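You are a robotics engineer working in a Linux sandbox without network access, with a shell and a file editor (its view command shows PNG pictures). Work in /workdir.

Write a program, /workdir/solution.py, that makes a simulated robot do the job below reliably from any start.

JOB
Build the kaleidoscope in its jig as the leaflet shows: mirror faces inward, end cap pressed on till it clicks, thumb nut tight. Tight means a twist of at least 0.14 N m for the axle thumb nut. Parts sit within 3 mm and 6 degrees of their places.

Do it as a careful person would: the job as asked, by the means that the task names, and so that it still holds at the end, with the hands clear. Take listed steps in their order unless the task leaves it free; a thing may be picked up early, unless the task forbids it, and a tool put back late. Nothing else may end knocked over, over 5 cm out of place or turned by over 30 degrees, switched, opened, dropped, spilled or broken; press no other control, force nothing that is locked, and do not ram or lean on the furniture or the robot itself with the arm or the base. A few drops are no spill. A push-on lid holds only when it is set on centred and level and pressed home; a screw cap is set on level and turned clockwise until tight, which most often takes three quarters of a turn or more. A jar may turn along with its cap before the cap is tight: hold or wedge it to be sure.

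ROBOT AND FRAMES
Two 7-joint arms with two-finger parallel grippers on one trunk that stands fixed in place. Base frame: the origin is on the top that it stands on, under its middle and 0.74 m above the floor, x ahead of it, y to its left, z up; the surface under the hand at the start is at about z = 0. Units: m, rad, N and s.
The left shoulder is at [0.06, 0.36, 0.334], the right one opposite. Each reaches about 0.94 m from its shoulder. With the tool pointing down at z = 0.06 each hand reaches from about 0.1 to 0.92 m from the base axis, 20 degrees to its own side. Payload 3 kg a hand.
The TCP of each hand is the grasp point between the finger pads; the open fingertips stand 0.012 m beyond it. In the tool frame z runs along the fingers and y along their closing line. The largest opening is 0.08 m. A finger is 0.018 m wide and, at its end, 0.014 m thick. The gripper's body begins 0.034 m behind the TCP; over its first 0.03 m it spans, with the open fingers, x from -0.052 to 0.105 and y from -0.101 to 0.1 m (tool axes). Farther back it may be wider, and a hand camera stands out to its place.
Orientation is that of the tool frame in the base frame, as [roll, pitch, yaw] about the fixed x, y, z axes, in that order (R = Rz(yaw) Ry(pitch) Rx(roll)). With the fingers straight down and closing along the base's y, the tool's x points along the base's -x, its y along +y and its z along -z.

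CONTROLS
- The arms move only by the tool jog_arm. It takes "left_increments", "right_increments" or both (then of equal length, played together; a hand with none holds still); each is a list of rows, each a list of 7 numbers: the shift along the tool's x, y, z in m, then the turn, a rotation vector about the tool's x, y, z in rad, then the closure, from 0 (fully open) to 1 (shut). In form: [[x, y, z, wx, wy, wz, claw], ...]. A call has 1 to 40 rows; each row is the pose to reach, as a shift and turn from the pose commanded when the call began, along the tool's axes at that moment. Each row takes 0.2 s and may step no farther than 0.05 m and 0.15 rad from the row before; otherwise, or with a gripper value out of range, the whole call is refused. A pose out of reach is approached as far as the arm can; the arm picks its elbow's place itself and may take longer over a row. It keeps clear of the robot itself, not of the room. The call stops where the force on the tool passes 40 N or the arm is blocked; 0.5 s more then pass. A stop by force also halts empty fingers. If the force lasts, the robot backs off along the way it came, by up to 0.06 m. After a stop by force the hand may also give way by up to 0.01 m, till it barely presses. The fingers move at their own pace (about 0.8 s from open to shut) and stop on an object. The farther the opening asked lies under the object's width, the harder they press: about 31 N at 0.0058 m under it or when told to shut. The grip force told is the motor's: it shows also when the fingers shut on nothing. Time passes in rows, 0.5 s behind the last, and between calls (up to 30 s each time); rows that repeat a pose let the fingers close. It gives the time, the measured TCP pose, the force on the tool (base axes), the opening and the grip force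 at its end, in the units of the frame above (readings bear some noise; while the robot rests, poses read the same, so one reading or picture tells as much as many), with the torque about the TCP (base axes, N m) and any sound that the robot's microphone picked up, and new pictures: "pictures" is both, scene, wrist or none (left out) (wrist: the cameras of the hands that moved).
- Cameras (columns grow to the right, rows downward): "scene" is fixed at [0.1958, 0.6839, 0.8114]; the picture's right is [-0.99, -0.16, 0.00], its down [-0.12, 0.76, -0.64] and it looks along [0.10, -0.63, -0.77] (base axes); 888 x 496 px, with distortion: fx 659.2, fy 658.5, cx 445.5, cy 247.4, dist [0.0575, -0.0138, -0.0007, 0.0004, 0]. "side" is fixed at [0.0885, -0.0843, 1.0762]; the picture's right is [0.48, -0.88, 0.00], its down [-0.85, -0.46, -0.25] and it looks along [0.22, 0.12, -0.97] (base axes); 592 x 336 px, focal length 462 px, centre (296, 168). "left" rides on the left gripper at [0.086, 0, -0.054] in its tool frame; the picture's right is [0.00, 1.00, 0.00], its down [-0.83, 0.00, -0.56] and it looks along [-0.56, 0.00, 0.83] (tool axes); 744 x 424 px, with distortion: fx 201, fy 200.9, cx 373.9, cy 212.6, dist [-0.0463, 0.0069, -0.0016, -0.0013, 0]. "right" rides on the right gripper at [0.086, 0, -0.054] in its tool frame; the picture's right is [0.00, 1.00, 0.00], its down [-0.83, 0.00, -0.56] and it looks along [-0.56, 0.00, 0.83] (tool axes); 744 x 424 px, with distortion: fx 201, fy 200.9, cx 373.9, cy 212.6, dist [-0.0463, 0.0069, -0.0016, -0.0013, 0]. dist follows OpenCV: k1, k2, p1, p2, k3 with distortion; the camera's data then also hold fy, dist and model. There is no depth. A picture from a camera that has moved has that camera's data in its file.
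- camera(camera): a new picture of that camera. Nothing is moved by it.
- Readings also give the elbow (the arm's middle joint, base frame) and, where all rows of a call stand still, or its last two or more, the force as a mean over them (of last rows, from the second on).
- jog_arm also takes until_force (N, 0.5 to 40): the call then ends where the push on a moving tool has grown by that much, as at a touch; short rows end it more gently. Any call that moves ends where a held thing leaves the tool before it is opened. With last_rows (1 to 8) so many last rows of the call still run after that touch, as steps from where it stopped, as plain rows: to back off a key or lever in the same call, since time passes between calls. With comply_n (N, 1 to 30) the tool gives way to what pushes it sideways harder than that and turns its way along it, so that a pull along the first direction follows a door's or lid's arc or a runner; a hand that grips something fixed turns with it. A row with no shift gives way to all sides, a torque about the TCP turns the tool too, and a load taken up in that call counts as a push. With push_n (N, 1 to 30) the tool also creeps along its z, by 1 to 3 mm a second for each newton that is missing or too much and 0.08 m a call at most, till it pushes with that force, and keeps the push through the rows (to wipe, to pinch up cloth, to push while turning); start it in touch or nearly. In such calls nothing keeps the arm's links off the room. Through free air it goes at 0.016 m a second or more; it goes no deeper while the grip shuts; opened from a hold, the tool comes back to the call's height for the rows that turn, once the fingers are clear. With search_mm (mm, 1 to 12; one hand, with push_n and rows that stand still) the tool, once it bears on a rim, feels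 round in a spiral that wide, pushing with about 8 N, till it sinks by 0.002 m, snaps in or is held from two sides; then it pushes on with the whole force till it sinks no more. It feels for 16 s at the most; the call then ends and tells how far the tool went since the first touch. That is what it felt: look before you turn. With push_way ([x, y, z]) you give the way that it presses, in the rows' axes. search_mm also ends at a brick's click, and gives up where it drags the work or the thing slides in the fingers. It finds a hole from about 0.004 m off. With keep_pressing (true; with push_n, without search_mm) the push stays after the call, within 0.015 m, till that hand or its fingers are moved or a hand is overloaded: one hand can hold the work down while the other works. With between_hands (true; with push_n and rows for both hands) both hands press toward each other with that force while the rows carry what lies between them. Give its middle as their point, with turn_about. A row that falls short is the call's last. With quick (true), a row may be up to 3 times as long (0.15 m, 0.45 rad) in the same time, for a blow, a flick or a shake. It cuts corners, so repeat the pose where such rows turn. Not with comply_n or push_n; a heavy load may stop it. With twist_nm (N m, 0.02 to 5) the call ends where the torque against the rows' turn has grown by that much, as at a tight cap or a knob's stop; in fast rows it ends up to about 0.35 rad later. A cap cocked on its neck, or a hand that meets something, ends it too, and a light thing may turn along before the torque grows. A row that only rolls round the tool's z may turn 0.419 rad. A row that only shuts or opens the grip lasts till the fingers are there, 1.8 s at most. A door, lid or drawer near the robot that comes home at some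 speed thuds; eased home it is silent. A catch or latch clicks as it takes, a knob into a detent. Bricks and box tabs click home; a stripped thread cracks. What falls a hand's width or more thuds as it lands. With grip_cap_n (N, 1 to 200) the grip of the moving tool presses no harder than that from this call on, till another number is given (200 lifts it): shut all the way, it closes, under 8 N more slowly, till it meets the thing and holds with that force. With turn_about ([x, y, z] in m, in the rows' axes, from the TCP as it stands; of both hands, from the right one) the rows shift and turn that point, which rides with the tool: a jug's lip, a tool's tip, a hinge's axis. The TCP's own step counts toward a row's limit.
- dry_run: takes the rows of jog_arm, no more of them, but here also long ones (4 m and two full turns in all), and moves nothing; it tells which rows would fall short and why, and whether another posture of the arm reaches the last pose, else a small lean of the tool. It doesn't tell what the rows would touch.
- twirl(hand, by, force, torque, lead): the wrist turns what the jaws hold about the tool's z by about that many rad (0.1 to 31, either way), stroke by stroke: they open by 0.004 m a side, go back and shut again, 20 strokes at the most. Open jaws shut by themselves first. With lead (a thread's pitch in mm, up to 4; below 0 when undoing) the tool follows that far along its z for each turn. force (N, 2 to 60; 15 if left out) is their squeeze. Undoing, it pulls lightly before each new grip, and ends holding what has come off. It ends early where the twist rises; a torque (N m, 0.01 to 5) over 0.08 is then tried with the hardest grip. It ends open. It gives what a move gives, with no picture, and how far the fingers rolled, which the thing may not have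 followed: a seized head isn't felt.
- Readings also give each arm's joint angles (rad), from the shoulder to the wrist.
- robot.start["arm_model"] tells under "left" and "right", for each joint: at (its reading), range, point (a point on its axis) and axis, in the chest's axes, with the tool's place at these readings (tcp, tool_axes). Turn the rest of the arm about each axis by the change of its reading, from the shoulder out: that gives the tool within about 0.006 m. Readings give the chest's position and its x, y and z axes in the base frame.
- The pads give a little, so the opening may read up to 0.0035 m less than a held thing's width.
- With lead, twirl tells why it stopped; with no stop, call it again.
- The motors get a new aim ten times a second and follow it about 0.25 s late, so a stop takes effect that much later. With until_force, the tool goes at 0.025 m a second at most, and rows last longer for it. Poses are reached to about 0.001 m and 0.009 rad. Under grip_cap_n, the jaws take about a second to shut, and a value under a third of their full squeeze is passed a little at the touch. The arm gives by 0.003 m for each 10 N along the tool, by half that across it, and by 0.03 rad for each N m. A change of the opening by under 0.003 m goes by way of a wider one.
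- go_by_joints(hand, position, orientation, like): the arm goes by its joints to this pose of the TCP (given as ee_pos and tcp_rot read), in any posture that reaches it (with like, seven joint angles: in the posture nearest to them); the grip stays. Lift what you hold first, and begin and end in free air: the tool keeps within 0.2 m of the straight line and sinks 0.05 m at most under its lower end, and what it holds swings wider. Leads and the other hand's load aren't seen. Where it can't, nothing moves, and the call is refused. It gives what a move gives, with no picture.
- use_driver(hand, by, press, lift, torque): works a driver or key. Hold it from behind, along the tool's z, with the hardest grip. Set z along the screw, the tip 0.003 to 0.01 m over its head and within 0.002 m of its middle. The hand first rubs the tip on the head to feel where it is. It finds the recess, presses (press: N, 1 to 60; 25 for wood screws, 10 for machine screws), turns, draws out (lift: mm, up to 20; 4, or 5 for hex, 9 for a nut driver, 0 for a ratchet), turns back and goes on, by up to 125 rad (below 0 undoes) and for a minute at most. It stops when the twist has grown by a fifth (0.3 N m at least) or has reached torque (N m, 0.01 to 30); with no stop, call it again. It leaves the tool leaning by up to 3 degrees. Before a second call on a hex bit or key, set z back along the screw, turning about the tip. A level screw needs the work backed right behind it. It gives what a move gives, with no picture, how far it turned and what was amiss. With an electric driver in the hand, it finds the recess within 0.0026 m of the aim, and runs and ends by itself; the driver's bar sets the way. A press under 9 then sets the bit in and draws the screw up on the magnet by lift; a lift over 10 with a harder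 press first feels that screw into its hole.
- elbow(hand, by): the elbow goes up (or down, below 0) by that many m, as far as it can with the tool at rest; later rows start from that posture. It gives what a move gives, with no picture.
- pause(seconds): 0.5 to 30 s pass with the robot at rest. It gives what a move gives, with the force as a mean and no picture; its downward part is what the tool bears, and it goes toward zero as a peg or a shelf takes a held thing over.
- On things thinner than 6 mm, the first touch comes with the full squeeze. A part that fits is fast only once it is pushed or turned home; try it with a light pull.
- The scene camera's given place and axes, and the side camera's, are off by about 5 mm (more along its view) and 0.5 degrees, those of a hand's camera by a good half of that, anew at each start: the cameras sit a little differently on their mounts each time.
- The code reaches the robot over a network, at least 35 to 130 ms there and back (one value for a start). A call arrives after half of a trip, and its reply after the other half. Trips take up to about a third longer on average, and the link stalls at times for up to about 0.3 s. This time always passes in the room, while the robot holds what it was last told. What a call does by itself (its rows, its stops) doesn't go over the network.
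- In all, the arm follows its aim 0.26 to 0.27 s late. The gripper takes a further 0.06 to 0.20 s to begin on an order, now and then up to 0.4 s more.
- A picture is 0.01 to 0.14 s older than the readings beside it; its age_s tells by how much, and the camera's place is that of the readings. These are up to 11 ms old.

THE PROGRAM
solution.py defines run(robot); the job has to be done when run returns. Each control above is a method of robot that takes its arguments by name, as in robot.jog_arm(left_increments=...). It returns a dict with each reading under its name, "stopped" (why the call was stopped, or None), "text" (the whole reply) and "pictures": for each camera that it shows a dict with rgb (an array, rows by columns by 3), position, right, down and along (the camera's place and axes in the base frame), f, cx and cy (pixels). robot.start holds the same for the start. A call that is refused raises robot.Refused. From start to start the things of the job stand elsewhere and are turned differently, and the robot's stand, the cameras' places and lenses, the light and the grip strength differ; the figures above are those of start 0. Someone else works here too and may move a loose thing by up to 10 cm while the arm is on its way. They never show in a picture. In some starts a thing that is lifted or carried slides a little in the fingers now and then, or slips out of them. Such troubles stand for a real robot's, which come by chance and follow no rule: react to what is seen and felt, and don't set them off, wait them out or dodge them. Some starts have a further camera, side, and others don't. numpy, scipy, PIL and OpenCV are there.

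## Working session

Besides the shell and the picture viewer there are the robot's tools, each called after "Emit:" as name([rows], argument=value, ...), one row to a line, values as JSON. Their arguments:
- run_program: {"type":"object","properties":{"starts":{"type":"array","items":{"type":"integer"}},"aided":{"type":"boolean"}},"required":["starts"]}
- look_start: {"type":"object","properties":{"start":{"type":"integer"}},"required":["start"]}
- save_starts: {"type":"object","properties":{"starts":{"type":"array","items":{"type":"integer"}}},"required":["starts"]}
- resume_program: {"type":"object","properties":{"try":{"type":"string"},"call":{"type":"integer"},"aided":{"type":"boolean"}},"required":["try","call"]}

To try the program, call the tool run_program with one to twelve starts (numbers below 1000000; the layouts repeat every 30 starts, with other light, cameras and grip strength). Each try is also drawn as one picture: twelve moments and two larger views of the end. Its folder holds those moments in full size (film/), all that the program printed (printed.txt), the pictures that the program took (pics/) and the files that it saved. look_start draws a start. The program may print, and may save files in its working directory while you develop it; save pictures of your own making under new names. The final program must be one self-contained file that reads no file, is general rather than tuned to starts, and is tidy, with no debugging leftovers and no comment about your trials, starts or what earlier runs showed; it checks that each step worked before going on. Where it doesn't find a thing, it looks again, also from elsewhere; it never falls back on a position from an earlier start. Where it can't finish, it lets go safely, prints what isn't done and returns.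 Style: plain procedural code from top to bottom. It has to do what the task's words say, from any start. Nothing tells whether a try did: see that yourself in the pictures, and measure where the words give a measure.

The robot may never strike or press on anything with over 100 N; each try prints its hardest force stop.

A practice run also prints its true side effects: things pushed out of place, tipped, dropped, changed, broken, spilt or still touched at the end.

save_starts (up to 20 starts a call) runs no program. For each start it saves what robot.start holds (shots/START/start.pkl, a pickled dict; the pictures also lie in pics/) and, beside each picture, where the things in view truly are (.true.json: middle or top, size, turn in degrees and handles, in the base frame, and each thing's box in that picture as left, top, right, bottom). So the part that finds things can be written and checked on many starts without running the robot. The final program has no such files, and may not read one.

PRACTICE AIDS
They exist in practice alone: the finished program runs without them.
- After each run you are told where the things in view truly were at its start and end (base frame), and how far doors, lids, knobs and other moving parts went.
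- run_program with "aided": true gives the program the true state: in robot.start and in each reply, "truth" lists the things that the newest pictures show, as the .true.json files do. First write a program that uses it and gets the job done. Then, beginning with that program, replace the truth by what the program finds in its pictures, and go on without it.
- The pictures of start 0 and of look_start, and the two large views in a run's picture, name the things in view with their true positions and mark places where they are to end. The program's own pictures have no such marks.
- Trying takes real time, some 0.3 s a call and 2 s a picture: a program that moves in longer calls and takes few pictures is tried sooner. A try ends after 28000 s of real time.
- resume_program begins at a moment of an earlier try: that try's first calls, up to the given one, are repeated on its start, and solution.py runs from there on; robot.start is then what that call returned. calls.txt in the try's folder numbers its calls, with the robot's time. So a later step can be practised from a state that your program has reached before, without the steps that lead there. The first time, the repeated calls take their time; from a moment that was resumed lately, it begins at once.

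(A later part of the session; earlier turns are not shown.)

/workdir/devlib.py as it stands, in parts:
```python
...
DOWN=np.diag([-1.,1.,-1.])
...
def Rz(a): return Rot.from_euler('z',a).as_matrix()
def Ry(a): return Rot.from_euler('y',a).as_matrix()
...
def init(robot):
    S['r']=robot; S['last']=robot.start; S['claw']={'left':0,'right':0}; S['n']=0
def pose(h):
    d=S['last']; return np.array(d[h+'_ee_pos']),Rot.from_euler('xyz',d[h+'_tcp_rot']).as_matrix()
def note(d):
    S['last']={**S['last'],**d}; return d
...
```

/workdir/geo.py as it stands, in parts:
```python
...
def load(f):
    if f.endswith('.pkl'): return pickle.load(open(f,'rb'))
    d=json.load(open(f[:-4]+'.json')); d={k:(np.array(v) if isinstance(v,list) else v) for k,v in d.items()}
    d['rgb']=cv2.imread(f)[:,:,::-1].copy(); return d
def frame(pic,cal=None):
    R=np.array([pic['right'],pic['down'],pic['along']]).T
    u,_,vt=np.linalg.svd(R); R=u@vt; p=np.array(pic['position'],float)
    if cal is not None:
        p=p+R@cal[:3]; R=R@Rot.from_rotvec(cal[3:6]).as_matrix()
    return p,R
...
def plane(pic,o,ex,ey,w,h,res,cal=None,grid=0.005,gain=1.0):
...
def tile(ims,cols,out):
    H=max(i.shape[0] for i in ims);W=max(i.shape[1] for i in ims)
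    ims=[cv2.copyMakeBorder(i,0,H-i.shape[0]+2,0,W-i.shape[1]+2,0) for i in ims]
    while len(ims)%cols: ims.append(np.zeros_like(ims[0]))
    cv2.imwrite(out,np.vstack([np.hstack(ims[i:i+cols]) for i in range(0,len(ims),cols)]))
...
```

View /workdir/v/b.png

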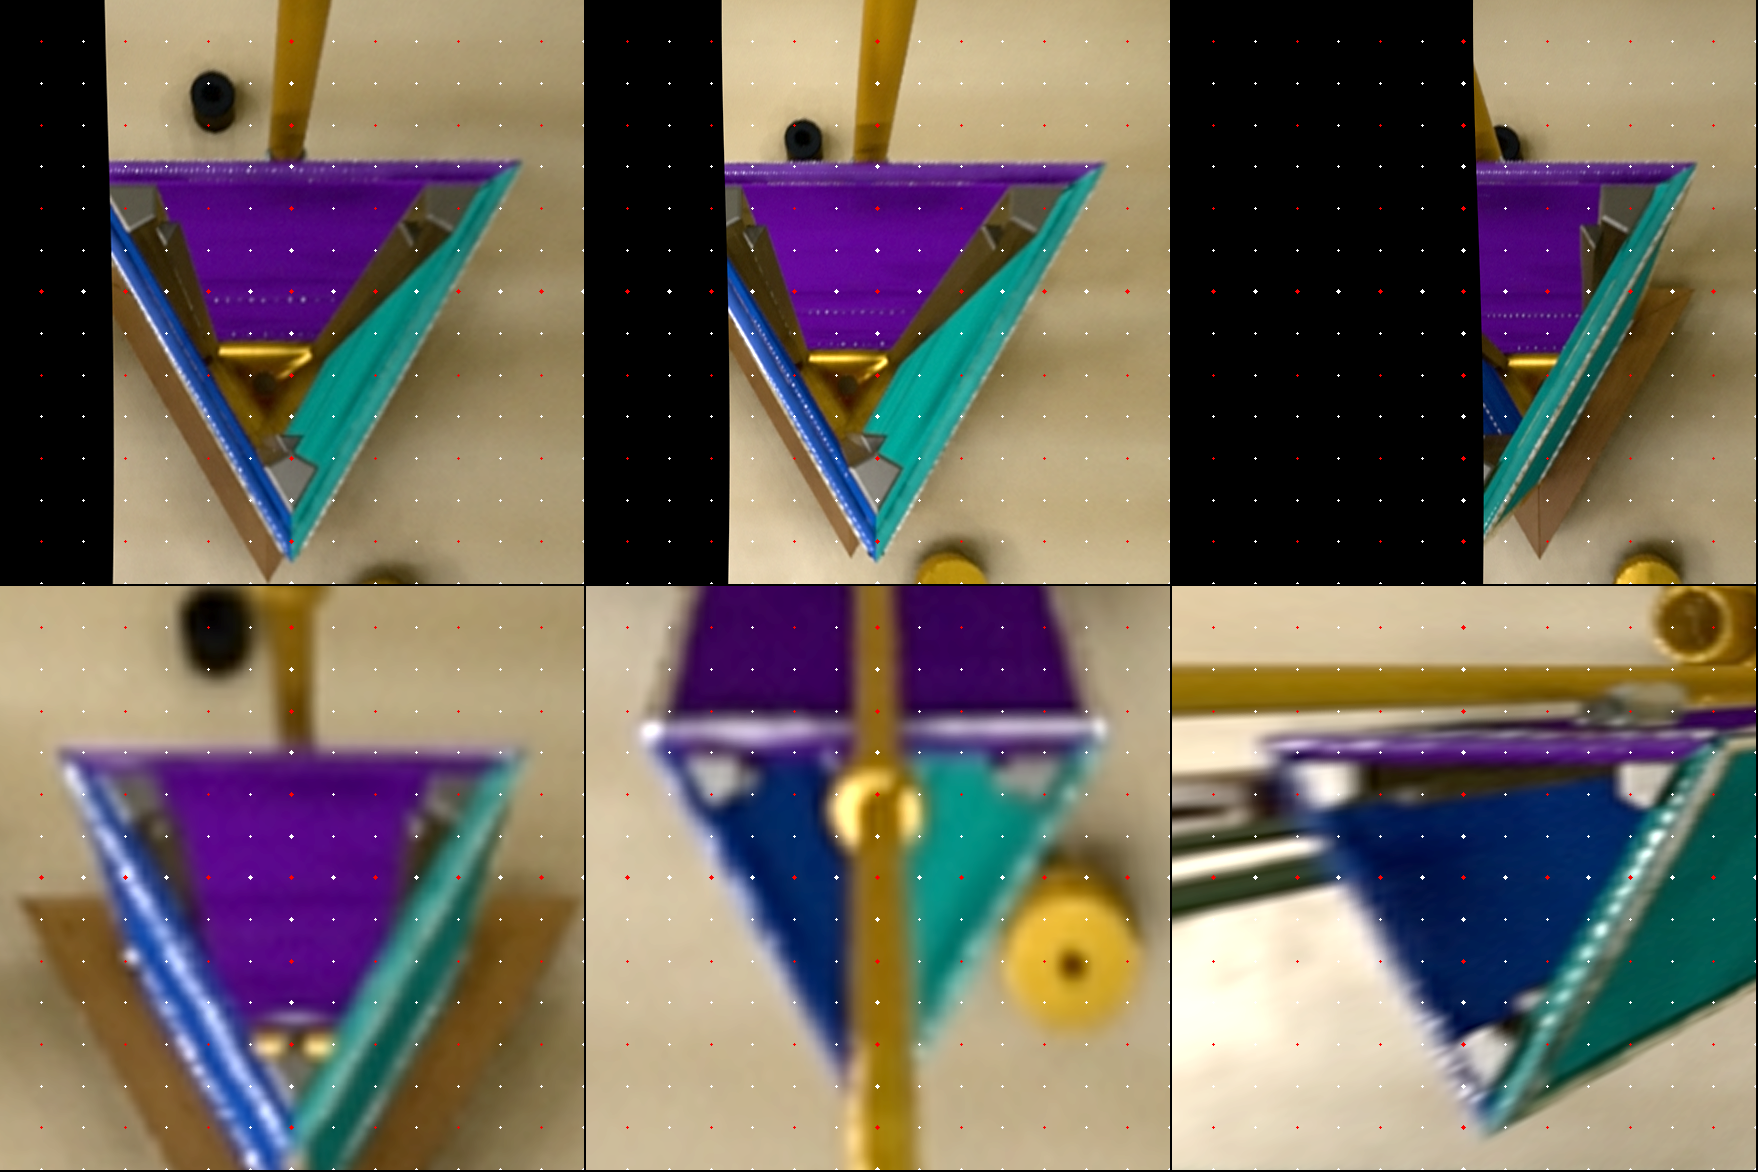

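View /workdir/v/a.png

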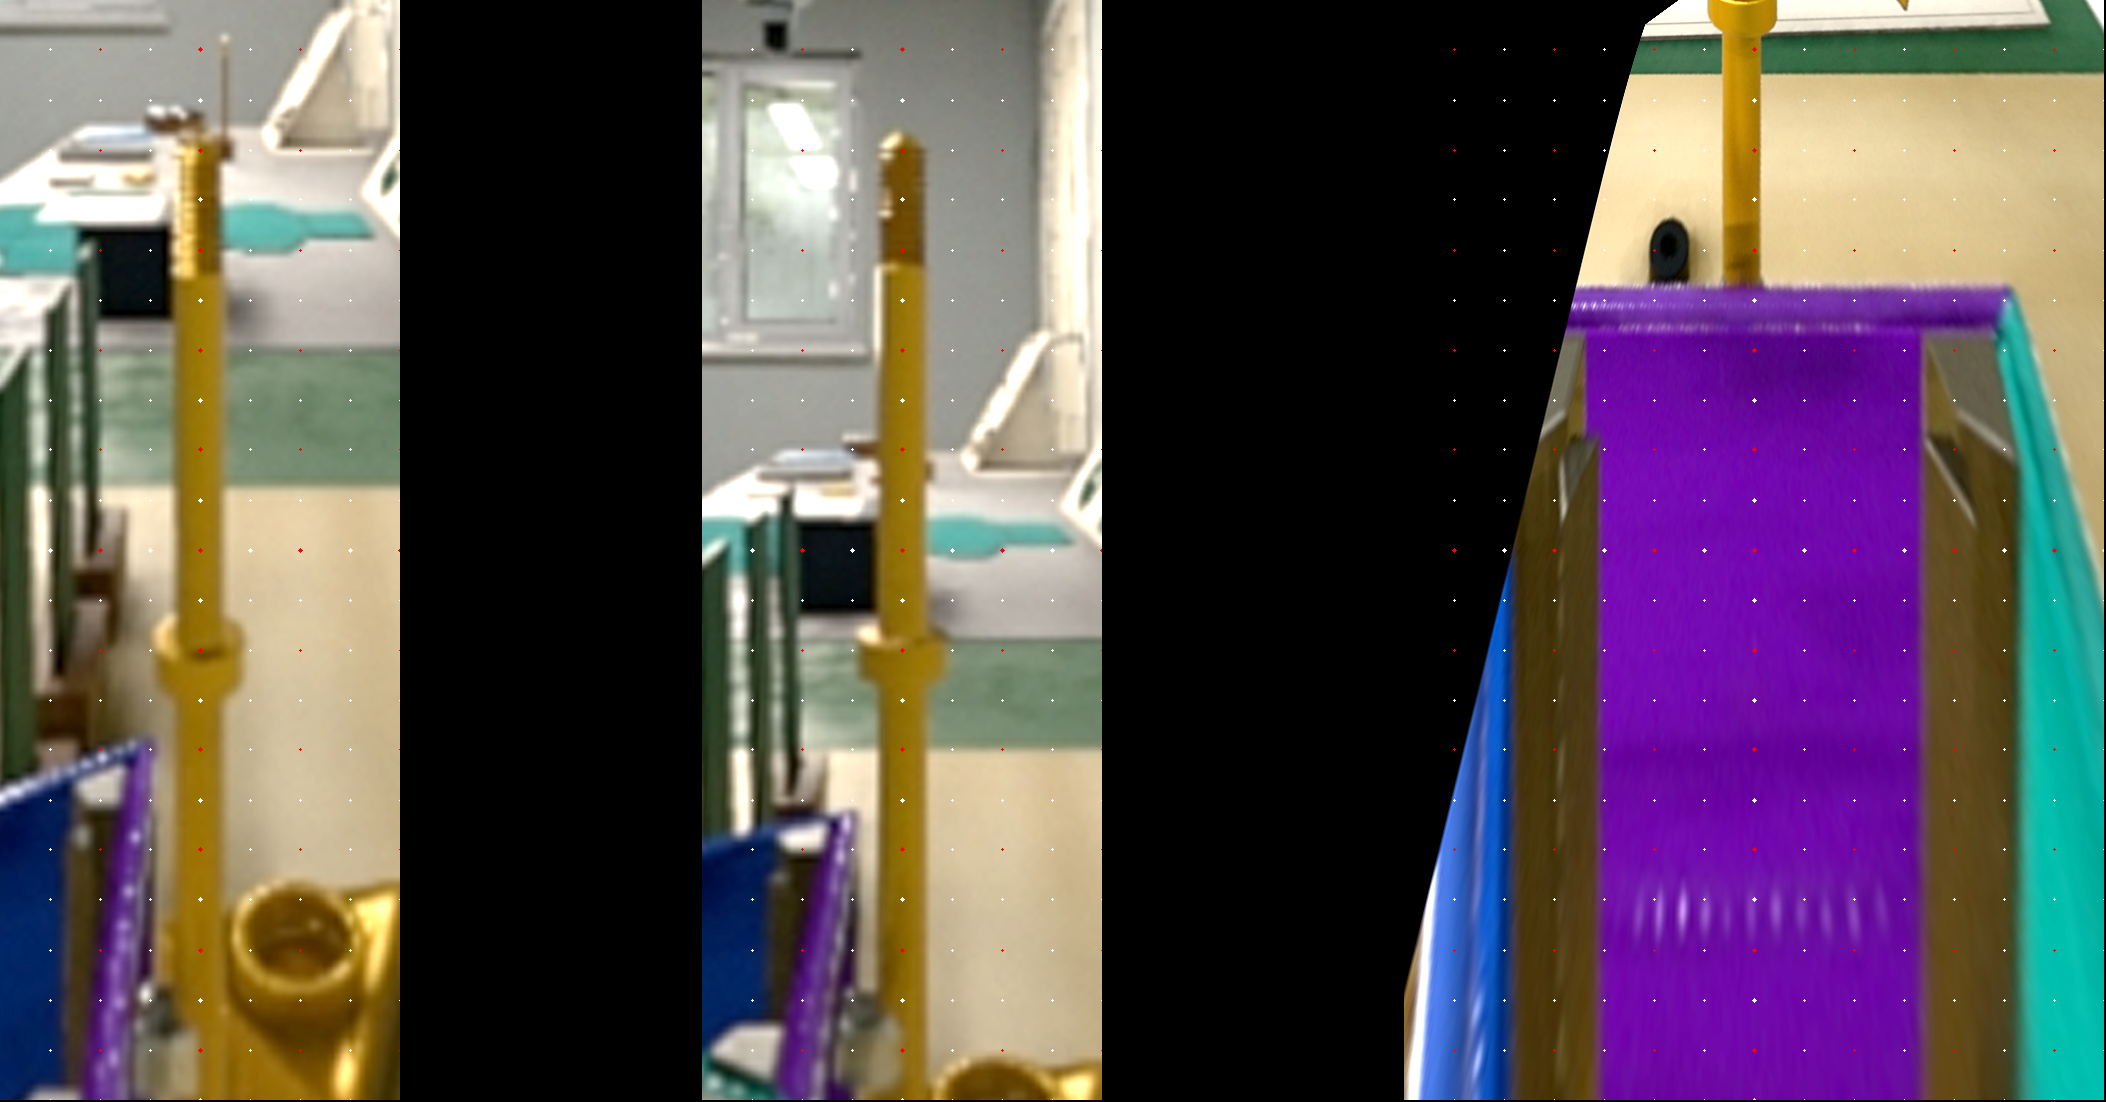

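```bash
cd /workdir; cat > t1.py <<'E'
from geo import *
cal=np.load('cal0R.npy')
ps=[load('runs/008_start0/p%03d.pkl'%i) for i in (8,9,10,2,5,14)]
def tri(obs):
    A=np.zeros((3,3));b=np.zeros(3)
    for i,(u,v) in obs.items():
        u-=586*(i%3); v-=586*(i//3)
        P=np.array([0.32+(291.5-v)*0.00012,0.0707-(u-291.5)*0.00012,0.124])
        c,_=frame(ps[i],cal); d=(P-c)/np.linalg.norm(P-c); M=np.eye(3)-np.outer(d,d); A+=M;b+=M@c
    return np.round((np.linalg.solve(A,b)-[.32,.0707,0])*1000,1)
print('outer corner R',tri({0:(522,160),1:(1106,162),2:(1697,163),3:(525,748),5:(1728,738)}))
print('apex',tri({0:(291,561),1:(876,561),5:(1489,1137)}))
print('post R wall corner',tri({0:(427,184),1:(1011,184),2:(1601,184)}))
print('post R inner corner',tri({0:(427,218),1:(1011,218),2:(1601,217)}))
print('lip R tip',tri({0:(400,233),1:(982,232),2:(1581,227)}))
print('inner corner R',tri({0:(483,184),1:(1066,184),2:(1657,184)}))
ims=[plane(p,[0.328,0.0707-0.016,0.12],[0,-1,0],[1,0,0],0.024,0.024,0.00004,gain=1.9,cal=cal,grid=0.001) for p in ps[:3]]
ims+=[plane(p,[0.32-0.019,0.0707,0.12],[0,-1,0],[1,0,0],0.024,0.024,0.00004,gain=1.9,cal=cal,grid=0.001) for p in ps[:3]]
tile(ims,3,'v/a.png')
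for p in ps[:3]: print(frame(p,cal)[0]-[.32,.0707,0])
E
python3 t1.py
```

```text
outer corner R [ 16.6 -28.6 122. ]
apex [-32.8  -0.  122.4]
post R wall corner [ 13.5 -16.5 123. ]
post R inner corner [  9.3 -16.5 123. ]
lip R tip [  8.8 -13.9 120.7]
inner corner R [ 13.6 -23.4 122.7]
[-0.01745262  0.00523086  0.18942809]
[-0.01635292  0.00522969  0.17482935]
[-0.01695944 -0.01468726  0.1741462 ]
```

View /workdir/v/a.png

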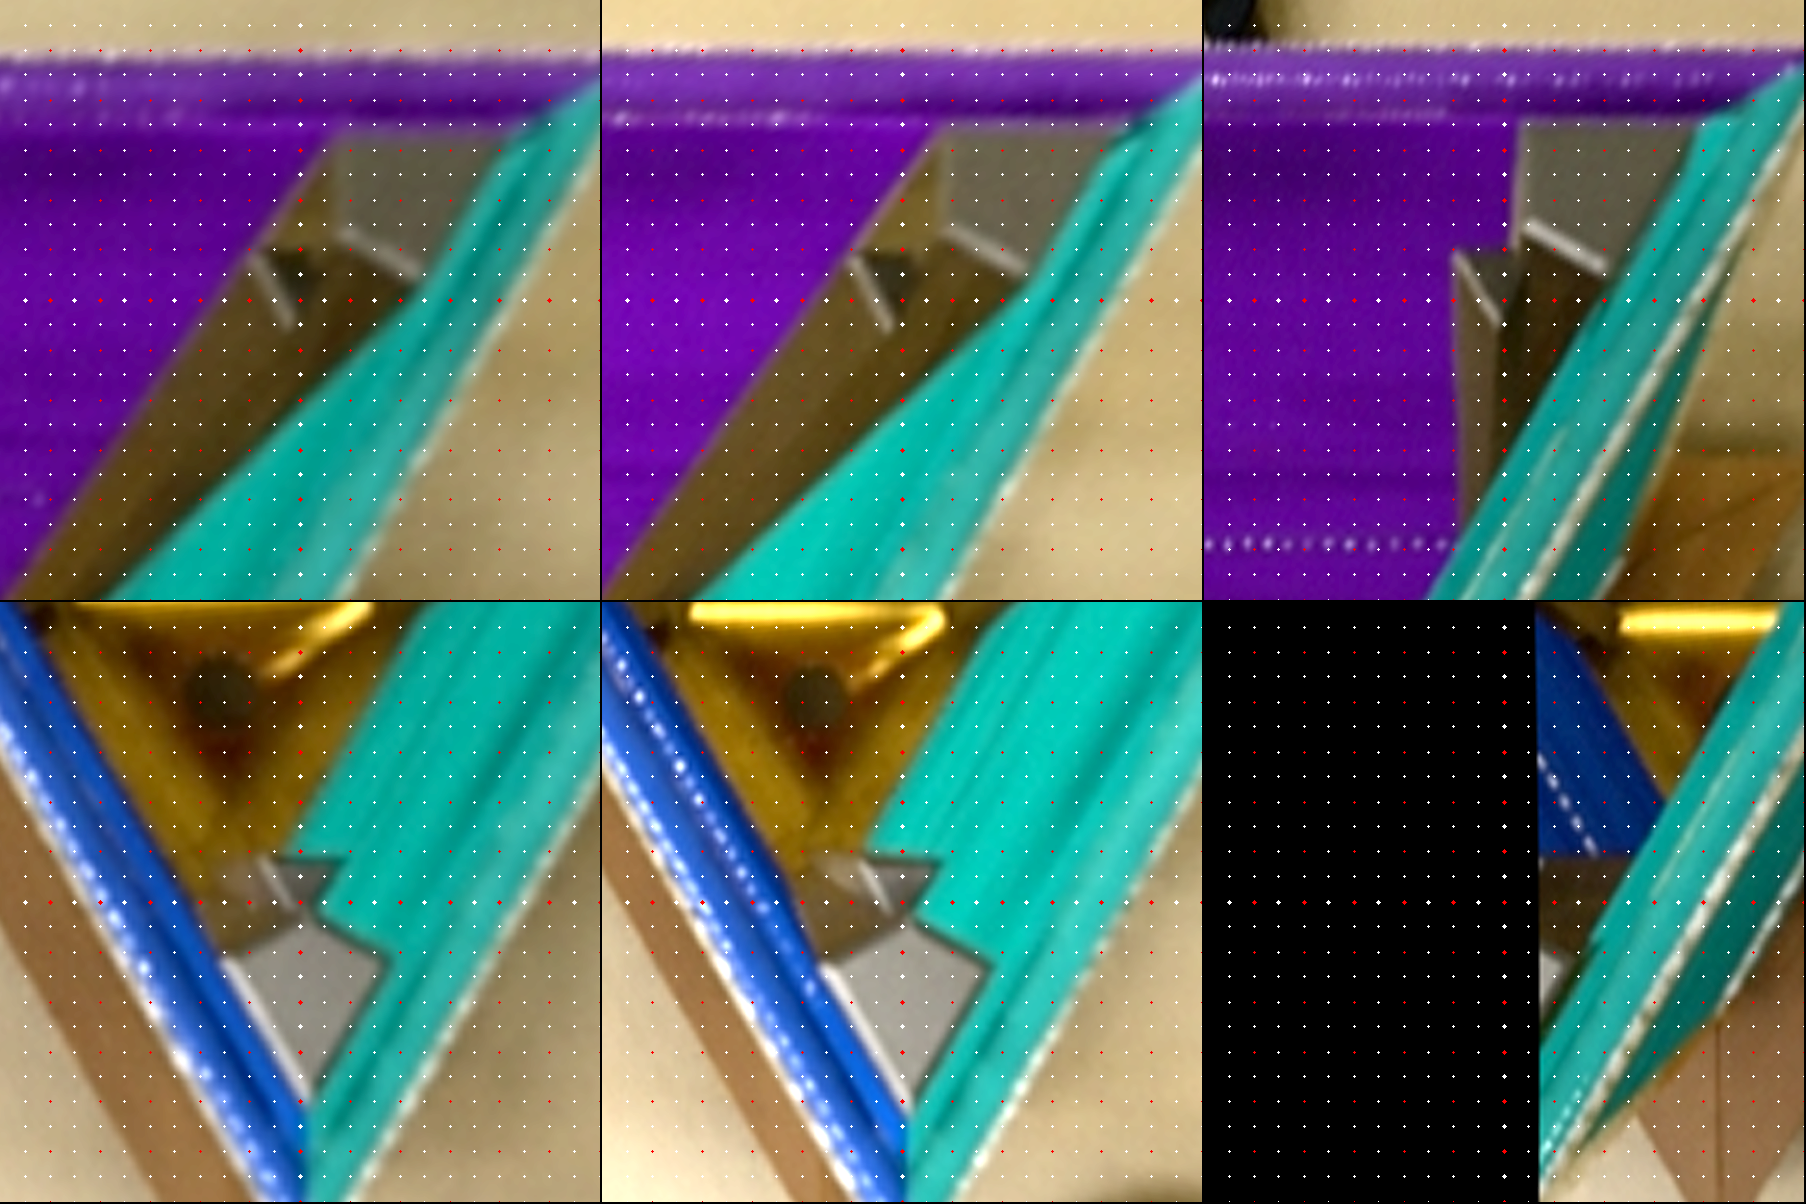

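```bash
cd /workdir; cat > solution.py <<'E'
import sys
sys.path.insert(0,'/workdir')
from devlib import *
def run(robot):
    init(robot)
    rng=np.random.default_rng(1)
    cp,cR=pose('right'); cR=DOWN.copy()
    def mv(p,R,n=None,hold=0):
        nonlocal cp,cR
        d=cR.T@(np.array(p)-cp); w=Rot.from_matrix(cR.T@R).as_rotvec()
        n=n or int(max(1,np.ceil(np.linalg.norm(d)/.04),np.ceil(np.linalg.norm(w)/.14)))
        rows=[[*map(float,d*k/n),*map(float,w*k/n),0.] for k in range(1,n+1)]
        note(robot.jog_arm(right_increments=rows+[rows[-1]]*hold)); cp=np.array(p); cR=R
        q,Q=pose('right')
        print(np.round(cp*1000,2),np.round(q*1000,1),'e',np.round((q-cp)*1000,1),np.round(Rot.from_matrix(R@DOWN.T).as_rotvec()*1000,1),np.round(Rot.from_matrix(Q@DOWN.T).as_rotvec()*1000,1),np.round(Rot.from_matrix(Q@R.T).as_rotvec()*1000,1))
    c=np.array([0.42,-0.05,0.28])
    mv(c,DOWN,hold=2)
    for i in range(14): mv(c+rng.uniform(-.004,.004,3),DOWN,hold=2)
    for i in range(10): mv(c+[0.0001*i,0,0],DOWN,hold=2)
    for i in range(8): mv(c,Rot.from_rotvec(rng.uniform(-.02,.02,3)).as_matrix()@DOWN,hold=2)
    R=Rz(0.7)@Ry(0.3)@DOWN
    mv(c,R,hold=2)
    for i in range(10): mv(c+rng.uniform(-.004,.004,3),R,hold=2)
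    for i in range(8): mv(c,Rot.from_rotvec(rng.uniform(-.02,.02,3)).as_matrix()@R,hold=2)
    for i in range(8): mv(c+[0,0,-0.002*i],R,hold=2)
E
```

```text
(no output)
```

Emit:
run_program(starts=[0], aided=true)

```text
start 0: the program ran to its end; ended at 77 s after 60 calls; force stops 0; side effects: none; picture: runs/009_start0/film.png
truly, at the start (base frame, m): mirror strip middle [0.299, 0.2, 0.077], turned -90.0 degrees; mirror strip middle [0.299, 0.265, 0.077], turned -90.0 degrees; mirror strip middle [0.299, 0.33, 0.077], turned -90.0 degrees; red colour wheel middle [0.404, -0.181, 0.019], turned -122.0 degrees; green colour wheel middle [0.243, -0.295, 0.018], turned 57.0 degrees; black spacer middle [0.408, 0.086, 0.017], turned 41.0 degrees; brass end cap middle [0.352, 0.173, 0.024], turned -109.0 degrees; axle thumb nut middle [0.245, 0.033, 0.019], turned 123.0 degrees; kaleidoscope leaflet middle [0.622, 0.023, 0.133], turned -88.0 degrees; kaleidoscope barrel middle [0.317, 0.07, 0.106], turned -90.0 degrees; kaleidoscope work board middle [0.32, 0.07, 0.021], turned -90.0 degrees
truly, at the end (base frame, m): mirror strip middle [0.299, 0.2, 0.077], turned -90.0 degrees; mirror strip middle [0.299, 0.265, 0.077], turned -90.0 degrees; mirror strip middle [0.299, 0.33, 0.077], turned -90.0 degrees; red colour wheel middle [0.404, -0.181, 0.019], turned -122.0 degrees; green colour wheel middle [0.243, -0.295, 0.018], turned 57.0 degrees; black spacer middle [0.408, 0.086, 0.017], turned 41.0 degrees; brass end cap middle [0.352, 0.173, 0.024], turned -109.0 degrees; axle thumb nut middle [0.245, 0.033, 0.019], turned 123.0 degrees; kaleidoscope barrel middle [0.317, 0.07, 0.106], turned -90.0 degrees; kaleidoscope leaflet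 middle [0.622, 0.023, 0.133], turned -88.0 degrees; kaleidoscope work board middle [0.32, 0.07, 0.021], turned -90.0 degrees
17.96 -47.85 277.69] [417.7 -48.  278.2] e [-0.3 -0.1  0.5] [-105.   287.6  694.7] [-101.1  289.   690.7] [ 2.6  2.2 -4.5]
[422.65 -53.5  282.6 ] [422.  -53.8 282.6] e [-0.7 -0.3 -0. ] [-105.   287.6  694.7] [-101.1  289.   690.7] [ 2.6  2.2 -4.5]
[417.32 -51.   278.53] [416.6 -51.1 278. ] e [-0.7 -0.1 -0.5] [-105.   287.6  694.7] [-101.1  289.   690.7] [ 2.6  2.2 -4.5]
[421.53 -52.57 279.17] [421.4 -52.8 279.2] e [-0.1 -0.2  0. ] [-105.   287.6  694.7] [-101.1  289.   690.7] [ 2.6  2.2 -4.5]
[416.05 -51.9  279.37] [415.6 -51.4 279. ] e [-0.4  0.5 -0.4] [-105.   287.6  694.7] [-101.1  289.   690.7] [ 2.6  2.2 -4.5]
[420. -50. 280.] [418.9 -50.4 279.9] e [-1.1 -0.4 -0.1] [-117.4  298.4  688.1] [-118.4  302.2  689. ] [-2.1  3.2  1. ]
[420. -50. 280.] [419.2 -50.  280.1] e [-0.8  0.   0.1] [-93.9 290.5 693.6] [-97.4 287.1 692.4] [-2.3 -4.4 -0.6]
[420. -50. 280.] [419.2 -49.9 280.1] e [-0.8  0.1  0.1] [-91.  287.1 709.3] [-90.4 285.8 711.1] [ 1.2 -0.9  1.6]
[420. -50. 280.] [420.2 -49.8 280.1] e [0.2 0.2 0.1] [-108.6  291.9  681.8] [-103.2  290.2  682.2] [ 5.5  0.1 -0.4]
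[420. -50. 280.] [420.  -50.1 280.1] e [ 0.  -0.1  0.1] [-88.2 271.2 687. ] [-90.5 268.8 684.3] [-1.6 -3.2 -2.3]
[420. -50. 280.] [420.2 -50.1 280.4] e [ 0.2 -0.1  0.4] [-126.2  283.9  702.1] [-125.9  284.4  697.2] [-0.5  0.  -4.8]
[420. -50. 280.] [420.  -50.3 280.2] e [ 0.  -0.3  0.2] [-101.8  270.8  689.8] [-104.6  271.4  692.6] [-2.4 -0.1  3.1]
[420. -50. 280.] [420.4 -50.5 280.1] e [ 0.4 -0.5  0.1] [-105.5  295.1  692.9] [-107.8  294.2  693.1] [-1.8 -1.6  0.5]
[420. -50. 280.] [420.  -49.5 280. ] e [0.  0.5 0. ] [-105.   287.6  694.7] [-104.   290.1  692.9] [-0.1  2.5 -1.9]
[420. -50. 278.] [419.8 -49.3 277.6] e [-0.2  0.7 -0.4] [-105.   287.6  694.7] [-104.9  289.8  693.1] [-0.9  1.9 -1.6]
[420. -50. 276.] [419.9 -49.5 276.9] e [-0.1  0.5  0.9] [-105.   287.6  694.7] [-104.   290.1  692.9] [-0.1  2.5 -1.9]
[420. -50. 274.] [419.8 -49.5 274. ] e [-0.2  0.5  0. ] [-105.   287.6  694.7] [-104.9  289.8  693.1] [-0.9  1.9 -1.6]
[420. -50. 272.] [419.7 -49.6 272.1] e [-0.3  0.4  0.1] [-105.   287.6  694.7] [-104.   290.1  692.9] [-0.1  2.5 -1.9]
[420. -50. 270.] [419.9 -49.5 269.9] e [-0.1  0.5 -0.1] [-105.   287.6  694.7] [-104.   290.1  692.9] [-0.1  2.5 -1.9]
[420. -50. 268.] [418.9 -49.8 267.9] e [-1.1  0.2 -0.1] [-105.   287.6  694.7] [-104.   290.1  692.9] [-0.1  2.5 -1.9]
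[420. -50. 266.] [420.1 -49.5 266. ] e [0.1 0.5 0. ] [-105.   287.6  694.7] [-104.   290.1  692.9] [-0.1  2.5 -1.9]
```

```bash
cd /workdir; head -45 runs/009_start0/printed.txt
```

```text
[420. -50. 280.] [421.5 -51.2 279.7] e [ 1.5 -1.2 -0.3] [0. 0. 0.] [0.4 0.  0.4] [0.4 0.  0.4]
[420.09 -46.4  277.15] [421.  -47.9 277.1] e [ 0.9 -1.5 -0.1] [0. 0. 0.] [0.4 0.  0.4] [0.4 0.  0.4]
[423.59 -51.51 279.39] [424.2 -52.5 279.4] e [ 0.6 -1.   0. ] [0. 0. 0.] [0.4 0.  0.4] [0.4 0.  0.4]
[422.62 -50.73 280.4 ] [423.  -51.6 280.3] e [ 0.4 -0.9 -0.1] [0. 0. 0.] [0.4 0.  0.4] [0.4 0.  0.4]
[416.22 -47.97 280.31] [416.6 -47.9 280.3] e [ 0.4  0.1 -0. ] [0. 0. 0.] [0.4 0.  0.4] [0.4 0.  0.4]
[418.64 -47.69 278.43] [418.7 -47.4 278.2] e [ 0.1  0.3 -0.2] [0. 0. 0.] [0.4 0.  0.4] [0.4 0.  0.4]
[419.63 -52.93 279.22] [419.4 -52.6 279.2] e [-0.2  0.3 -0. ] [0. 0. 0.] [0.4 0.  0.4] [0.4 0.  0.4]
[417.63 -51.9  282.  ] [418.1 -52.1 281.1] e [ 0.5 -0.2 -0.9] [0. 0. 0.] [0.4 0.  0.4] [0.4 0.  0.4]
[418.24 -50.12 283.85] [418.3 -50.6 283.5] e [ 0.1 -0.5 -0.3] [0. 0. 0.] [0.4 0.  0.4] [0.4 0.  0.4]
[423.69 -48.2  280.33] [423.3 -48.1 280.4] e [-0.4  0.1  0.1] [0. 0. 0.] [0.4 0.  0.4] [0.4 0.  0.4]
[418.22 -52.71 283.76] [418.  -52.2 282.9] e [-0.2  0.5 -0.9] [0. 0. 0.] [0.4 0.  0.4] [0.4 0.  0.4]
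[420.13 -53.07 280.99] [420.4 -53.1 280.9] e [ 0.3 -0.  -0.1] [0. 0. 0.] [0.4 0.  0.4] [0.4 0.  0.4]
[422.21 -49.1  283.34] [422.4 -49.  282.8] e [ 0.2  0.1 -0.5] [0. 0. 0.] [0.4 0.  0.4] [0.4 0.  0.4]
[416.32 -49.77 279.67] [416.2 -49.2 280.4] e [-0.1  0.6  0.7] [0. 0. 0.] [0.4 0.  0.4] [0.4 0.  0.4]
[416.5  -48.87 282.82] [416.1 -48.2 283.2] e [-0.4  0.7  0.4] [0. 0. 0.] [0.4 0.  0.4] [0.4 0.  0.4]
[420. -50. 280.] [419.3 -49.8 280.1] e [-0.7  0.2  0.1] [0. 0. 0.] [0.4 0.  0.4] [0.4 0.  0.4]
[420.1 -50.  280. ] [420.3 -49.6 280.1] e [0.2 0.4 0.1] [0. 0. 0.] [0.4 0.  0.4] [0.4 0.  0.4]
[420.2 -50.  280. ] [420.3 -49.6 280.1] e [0.1 0.4 0.1] [0. 0. 0.] [0.4 0.  0.4] [0.4 0.  0.4]
[420.3 -50.  280. ] [420.3 -49.6 280.1] e [0.  0.4 0.1] [0. 0. 0.] [0.4 0.  0.4] [0.4 0.  0.4]
[420.4 -50.  280. ] [420.3 -49.6 280.1] e [-0.1  0.4  0.1] [0. 0. 0.] [0.4 0.  0.4] [0.4 0.  0.4]
[420.5 -50.  280. ] [420.3 -49.6 280.1] e [-0.2  0.4  0.1] [0. 0. 0.] [0.4 0.  0.4] [0.4 0.  0.4]
[420.6 -50.  280. ] [420.3 -49.6 280.1] e [-0.3  0.4  0.1] [0. 0. 0.] [0.4 0.  0.4] [0.4 0.  0.4]
[420.7 -50.  280. ] [420.3 -49.6 280.1] e [-0.4  0.4  0.1] [0. 0. 0.] [0.4 0.  0.4] [0.4 0.  0.4]
[420.8 -50.  280. ] [420.3 -49.6 280.1] e [-0.5  0.4  0.1] [0. 0. 0.] [0.4 0.  0.4] [0.4 0.  0.4]
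[420.9 -50.  280. ] [420.3 -49.6 280.1] e [-0.6  0.4  0.1] [0. 0. 0.] [0.4 0.  0.4] [0.4 0.  0.4]
[420. -50. 280.] [420.2 -49.6 280.9] e [0.2 0.4 0.9] [ 3.7 -9.6 13.6] [ 1.6 -9.   8.6] [-2.1  0.6 -5. ]
[420. -50. 280.] [419.8 -49.7 280.5] e [-0.2  0.3  0.5] [ 0.4  0.4 10.1] [0.6 0.  8.6] [ 0.2 -0.4 -1.5]
[420. -50. 280.] [419.8 -49.6 280.6] e [-0.2  0.4  0.6] [-14.1  12.8   7.3] [-15.6  11.9   8.7] [-1.5 -0.8  1.4]
[420. -50. 280.] [419.5 -49.  280.2] e [-0.5  1.   0.2] [ 11.5 -12.3  12.1] [ 10.6 -12.    8.7] [-0.8  0.4 -3.4]
[420. -50. 280.] [419.6 -49.5 280.3] e [-0.4  0.5  0.3] [-12.3 -16.7  14.2] [ -8.5 -16.1  14.5] [3.9 0.7 0.3]
[420. -50. 280.] [420.  -49.7 280.3] e [0.  0.3 0.3] [14.5 15.1 -1.1] [19.6 10.   1.5] [ 5.1 -5.1  2.5]
[420. -50. 280.] [419.7 -49.5 280.3] e [-0.3  0.5  0.3] [ -9.  -19.7   5.8] [ -6.5 -19.    8.5] [2.5 0.7 2.7]
[420. -50. 280.] [420.  -49.6 280.3] e [0.  0.4 0.3] [ 8.8 13.4 -8.7] [ 5.6  9.  -8.6] [-3.2 -4.4  0.1]
[420. -50. 280.] [420.4 -49.6 279.6] e [ 0.4  0.4 -0.4] [-105.   287.6  694.7] [-101.4  288.9  692.7] [ 2.6  2.2 -2.5]
[417.72 -48.89 282.44] [417.7 -48.9 282.1] e [-0.  -0.  -0.3] [-105.   287.6  694.7] [-101.1  289.   690.7] [ 2.6  2.2 -4.5]
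[423.71 -52.8  279.86] [423.8 -52.8 279.6] e [ 0.1 -0.  -0.3] [-105.   287.6  694.7] [-101.1  289.   690.7] [ 2.6  2.2 -4.5]
[423.16 -50.62 280.72] [423.4 -50.8 280.7] e [ 0.2 -0.2 -0. ] [-105.   287.6  694.7] [-101.1  289.   690.7] [ 2.6  2.2 -4.5]
[416.2  -48.61 283.35] [415.6 -48.3 284.2] e [-0.6  0.3  0.8] [-105.   287.6  694.7] [-101.1  289.   690.7] [ 2.6  2.2 -4.5]
[422.61 -46.92 281.28] [422.5 -46.3 281.4] e [-0.1  0.6  0.1] [-105.   287.6  694.7] [-102.7  290.5  690.8] [ 0.6  3.1 -4.2]
[417.96 -47.85 277.69] [417.7 -48.  278.2] e [-0.3 -0.1  0.5] [-105.   287.6  694.7] [-101.1  289.   690.7] [ 2.6  2.2 -4.5]
[422.65 -53.5  282.6 ] [422.  -53.8 282.6] e [-0.7 -0.3 -0. ] [-105.   287.6  694.7] [-101.1  289.   690.7] [ 2.6  2.2 -4.5]
[417.32 -51.   278.53] [416.6 -51.1 278. ] e [-0.7 -0.1 -0.5] [-105.   287.6  694.7] [-101.1  289.   690.7] [ 2.6  2.2 -4.5]
[421.53 -52.57 279.17] [421.4 -52.8 279.2] e [-0.1 -0.2  0. ] [-105.   287.6  694.7] [-101.1  289.   690.7] [ 2.6  2.2 -4.5]
[416.05 -51.9  279.37] [415.6 -51.4 279. ] e [-0.4  0.5 -0.4] [-105.   287.6  694.7] [-101.1  289.   690.7] [ 2.6  2.2 -4.5]
[420. -50. 280.] [418.9 -50.4 279.9] e [-1.1 -0.4 -0.1] [-117.4  298.4  688.1] [-118.4  302.2  689. ] [-2.1  3.2  1. ]
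```

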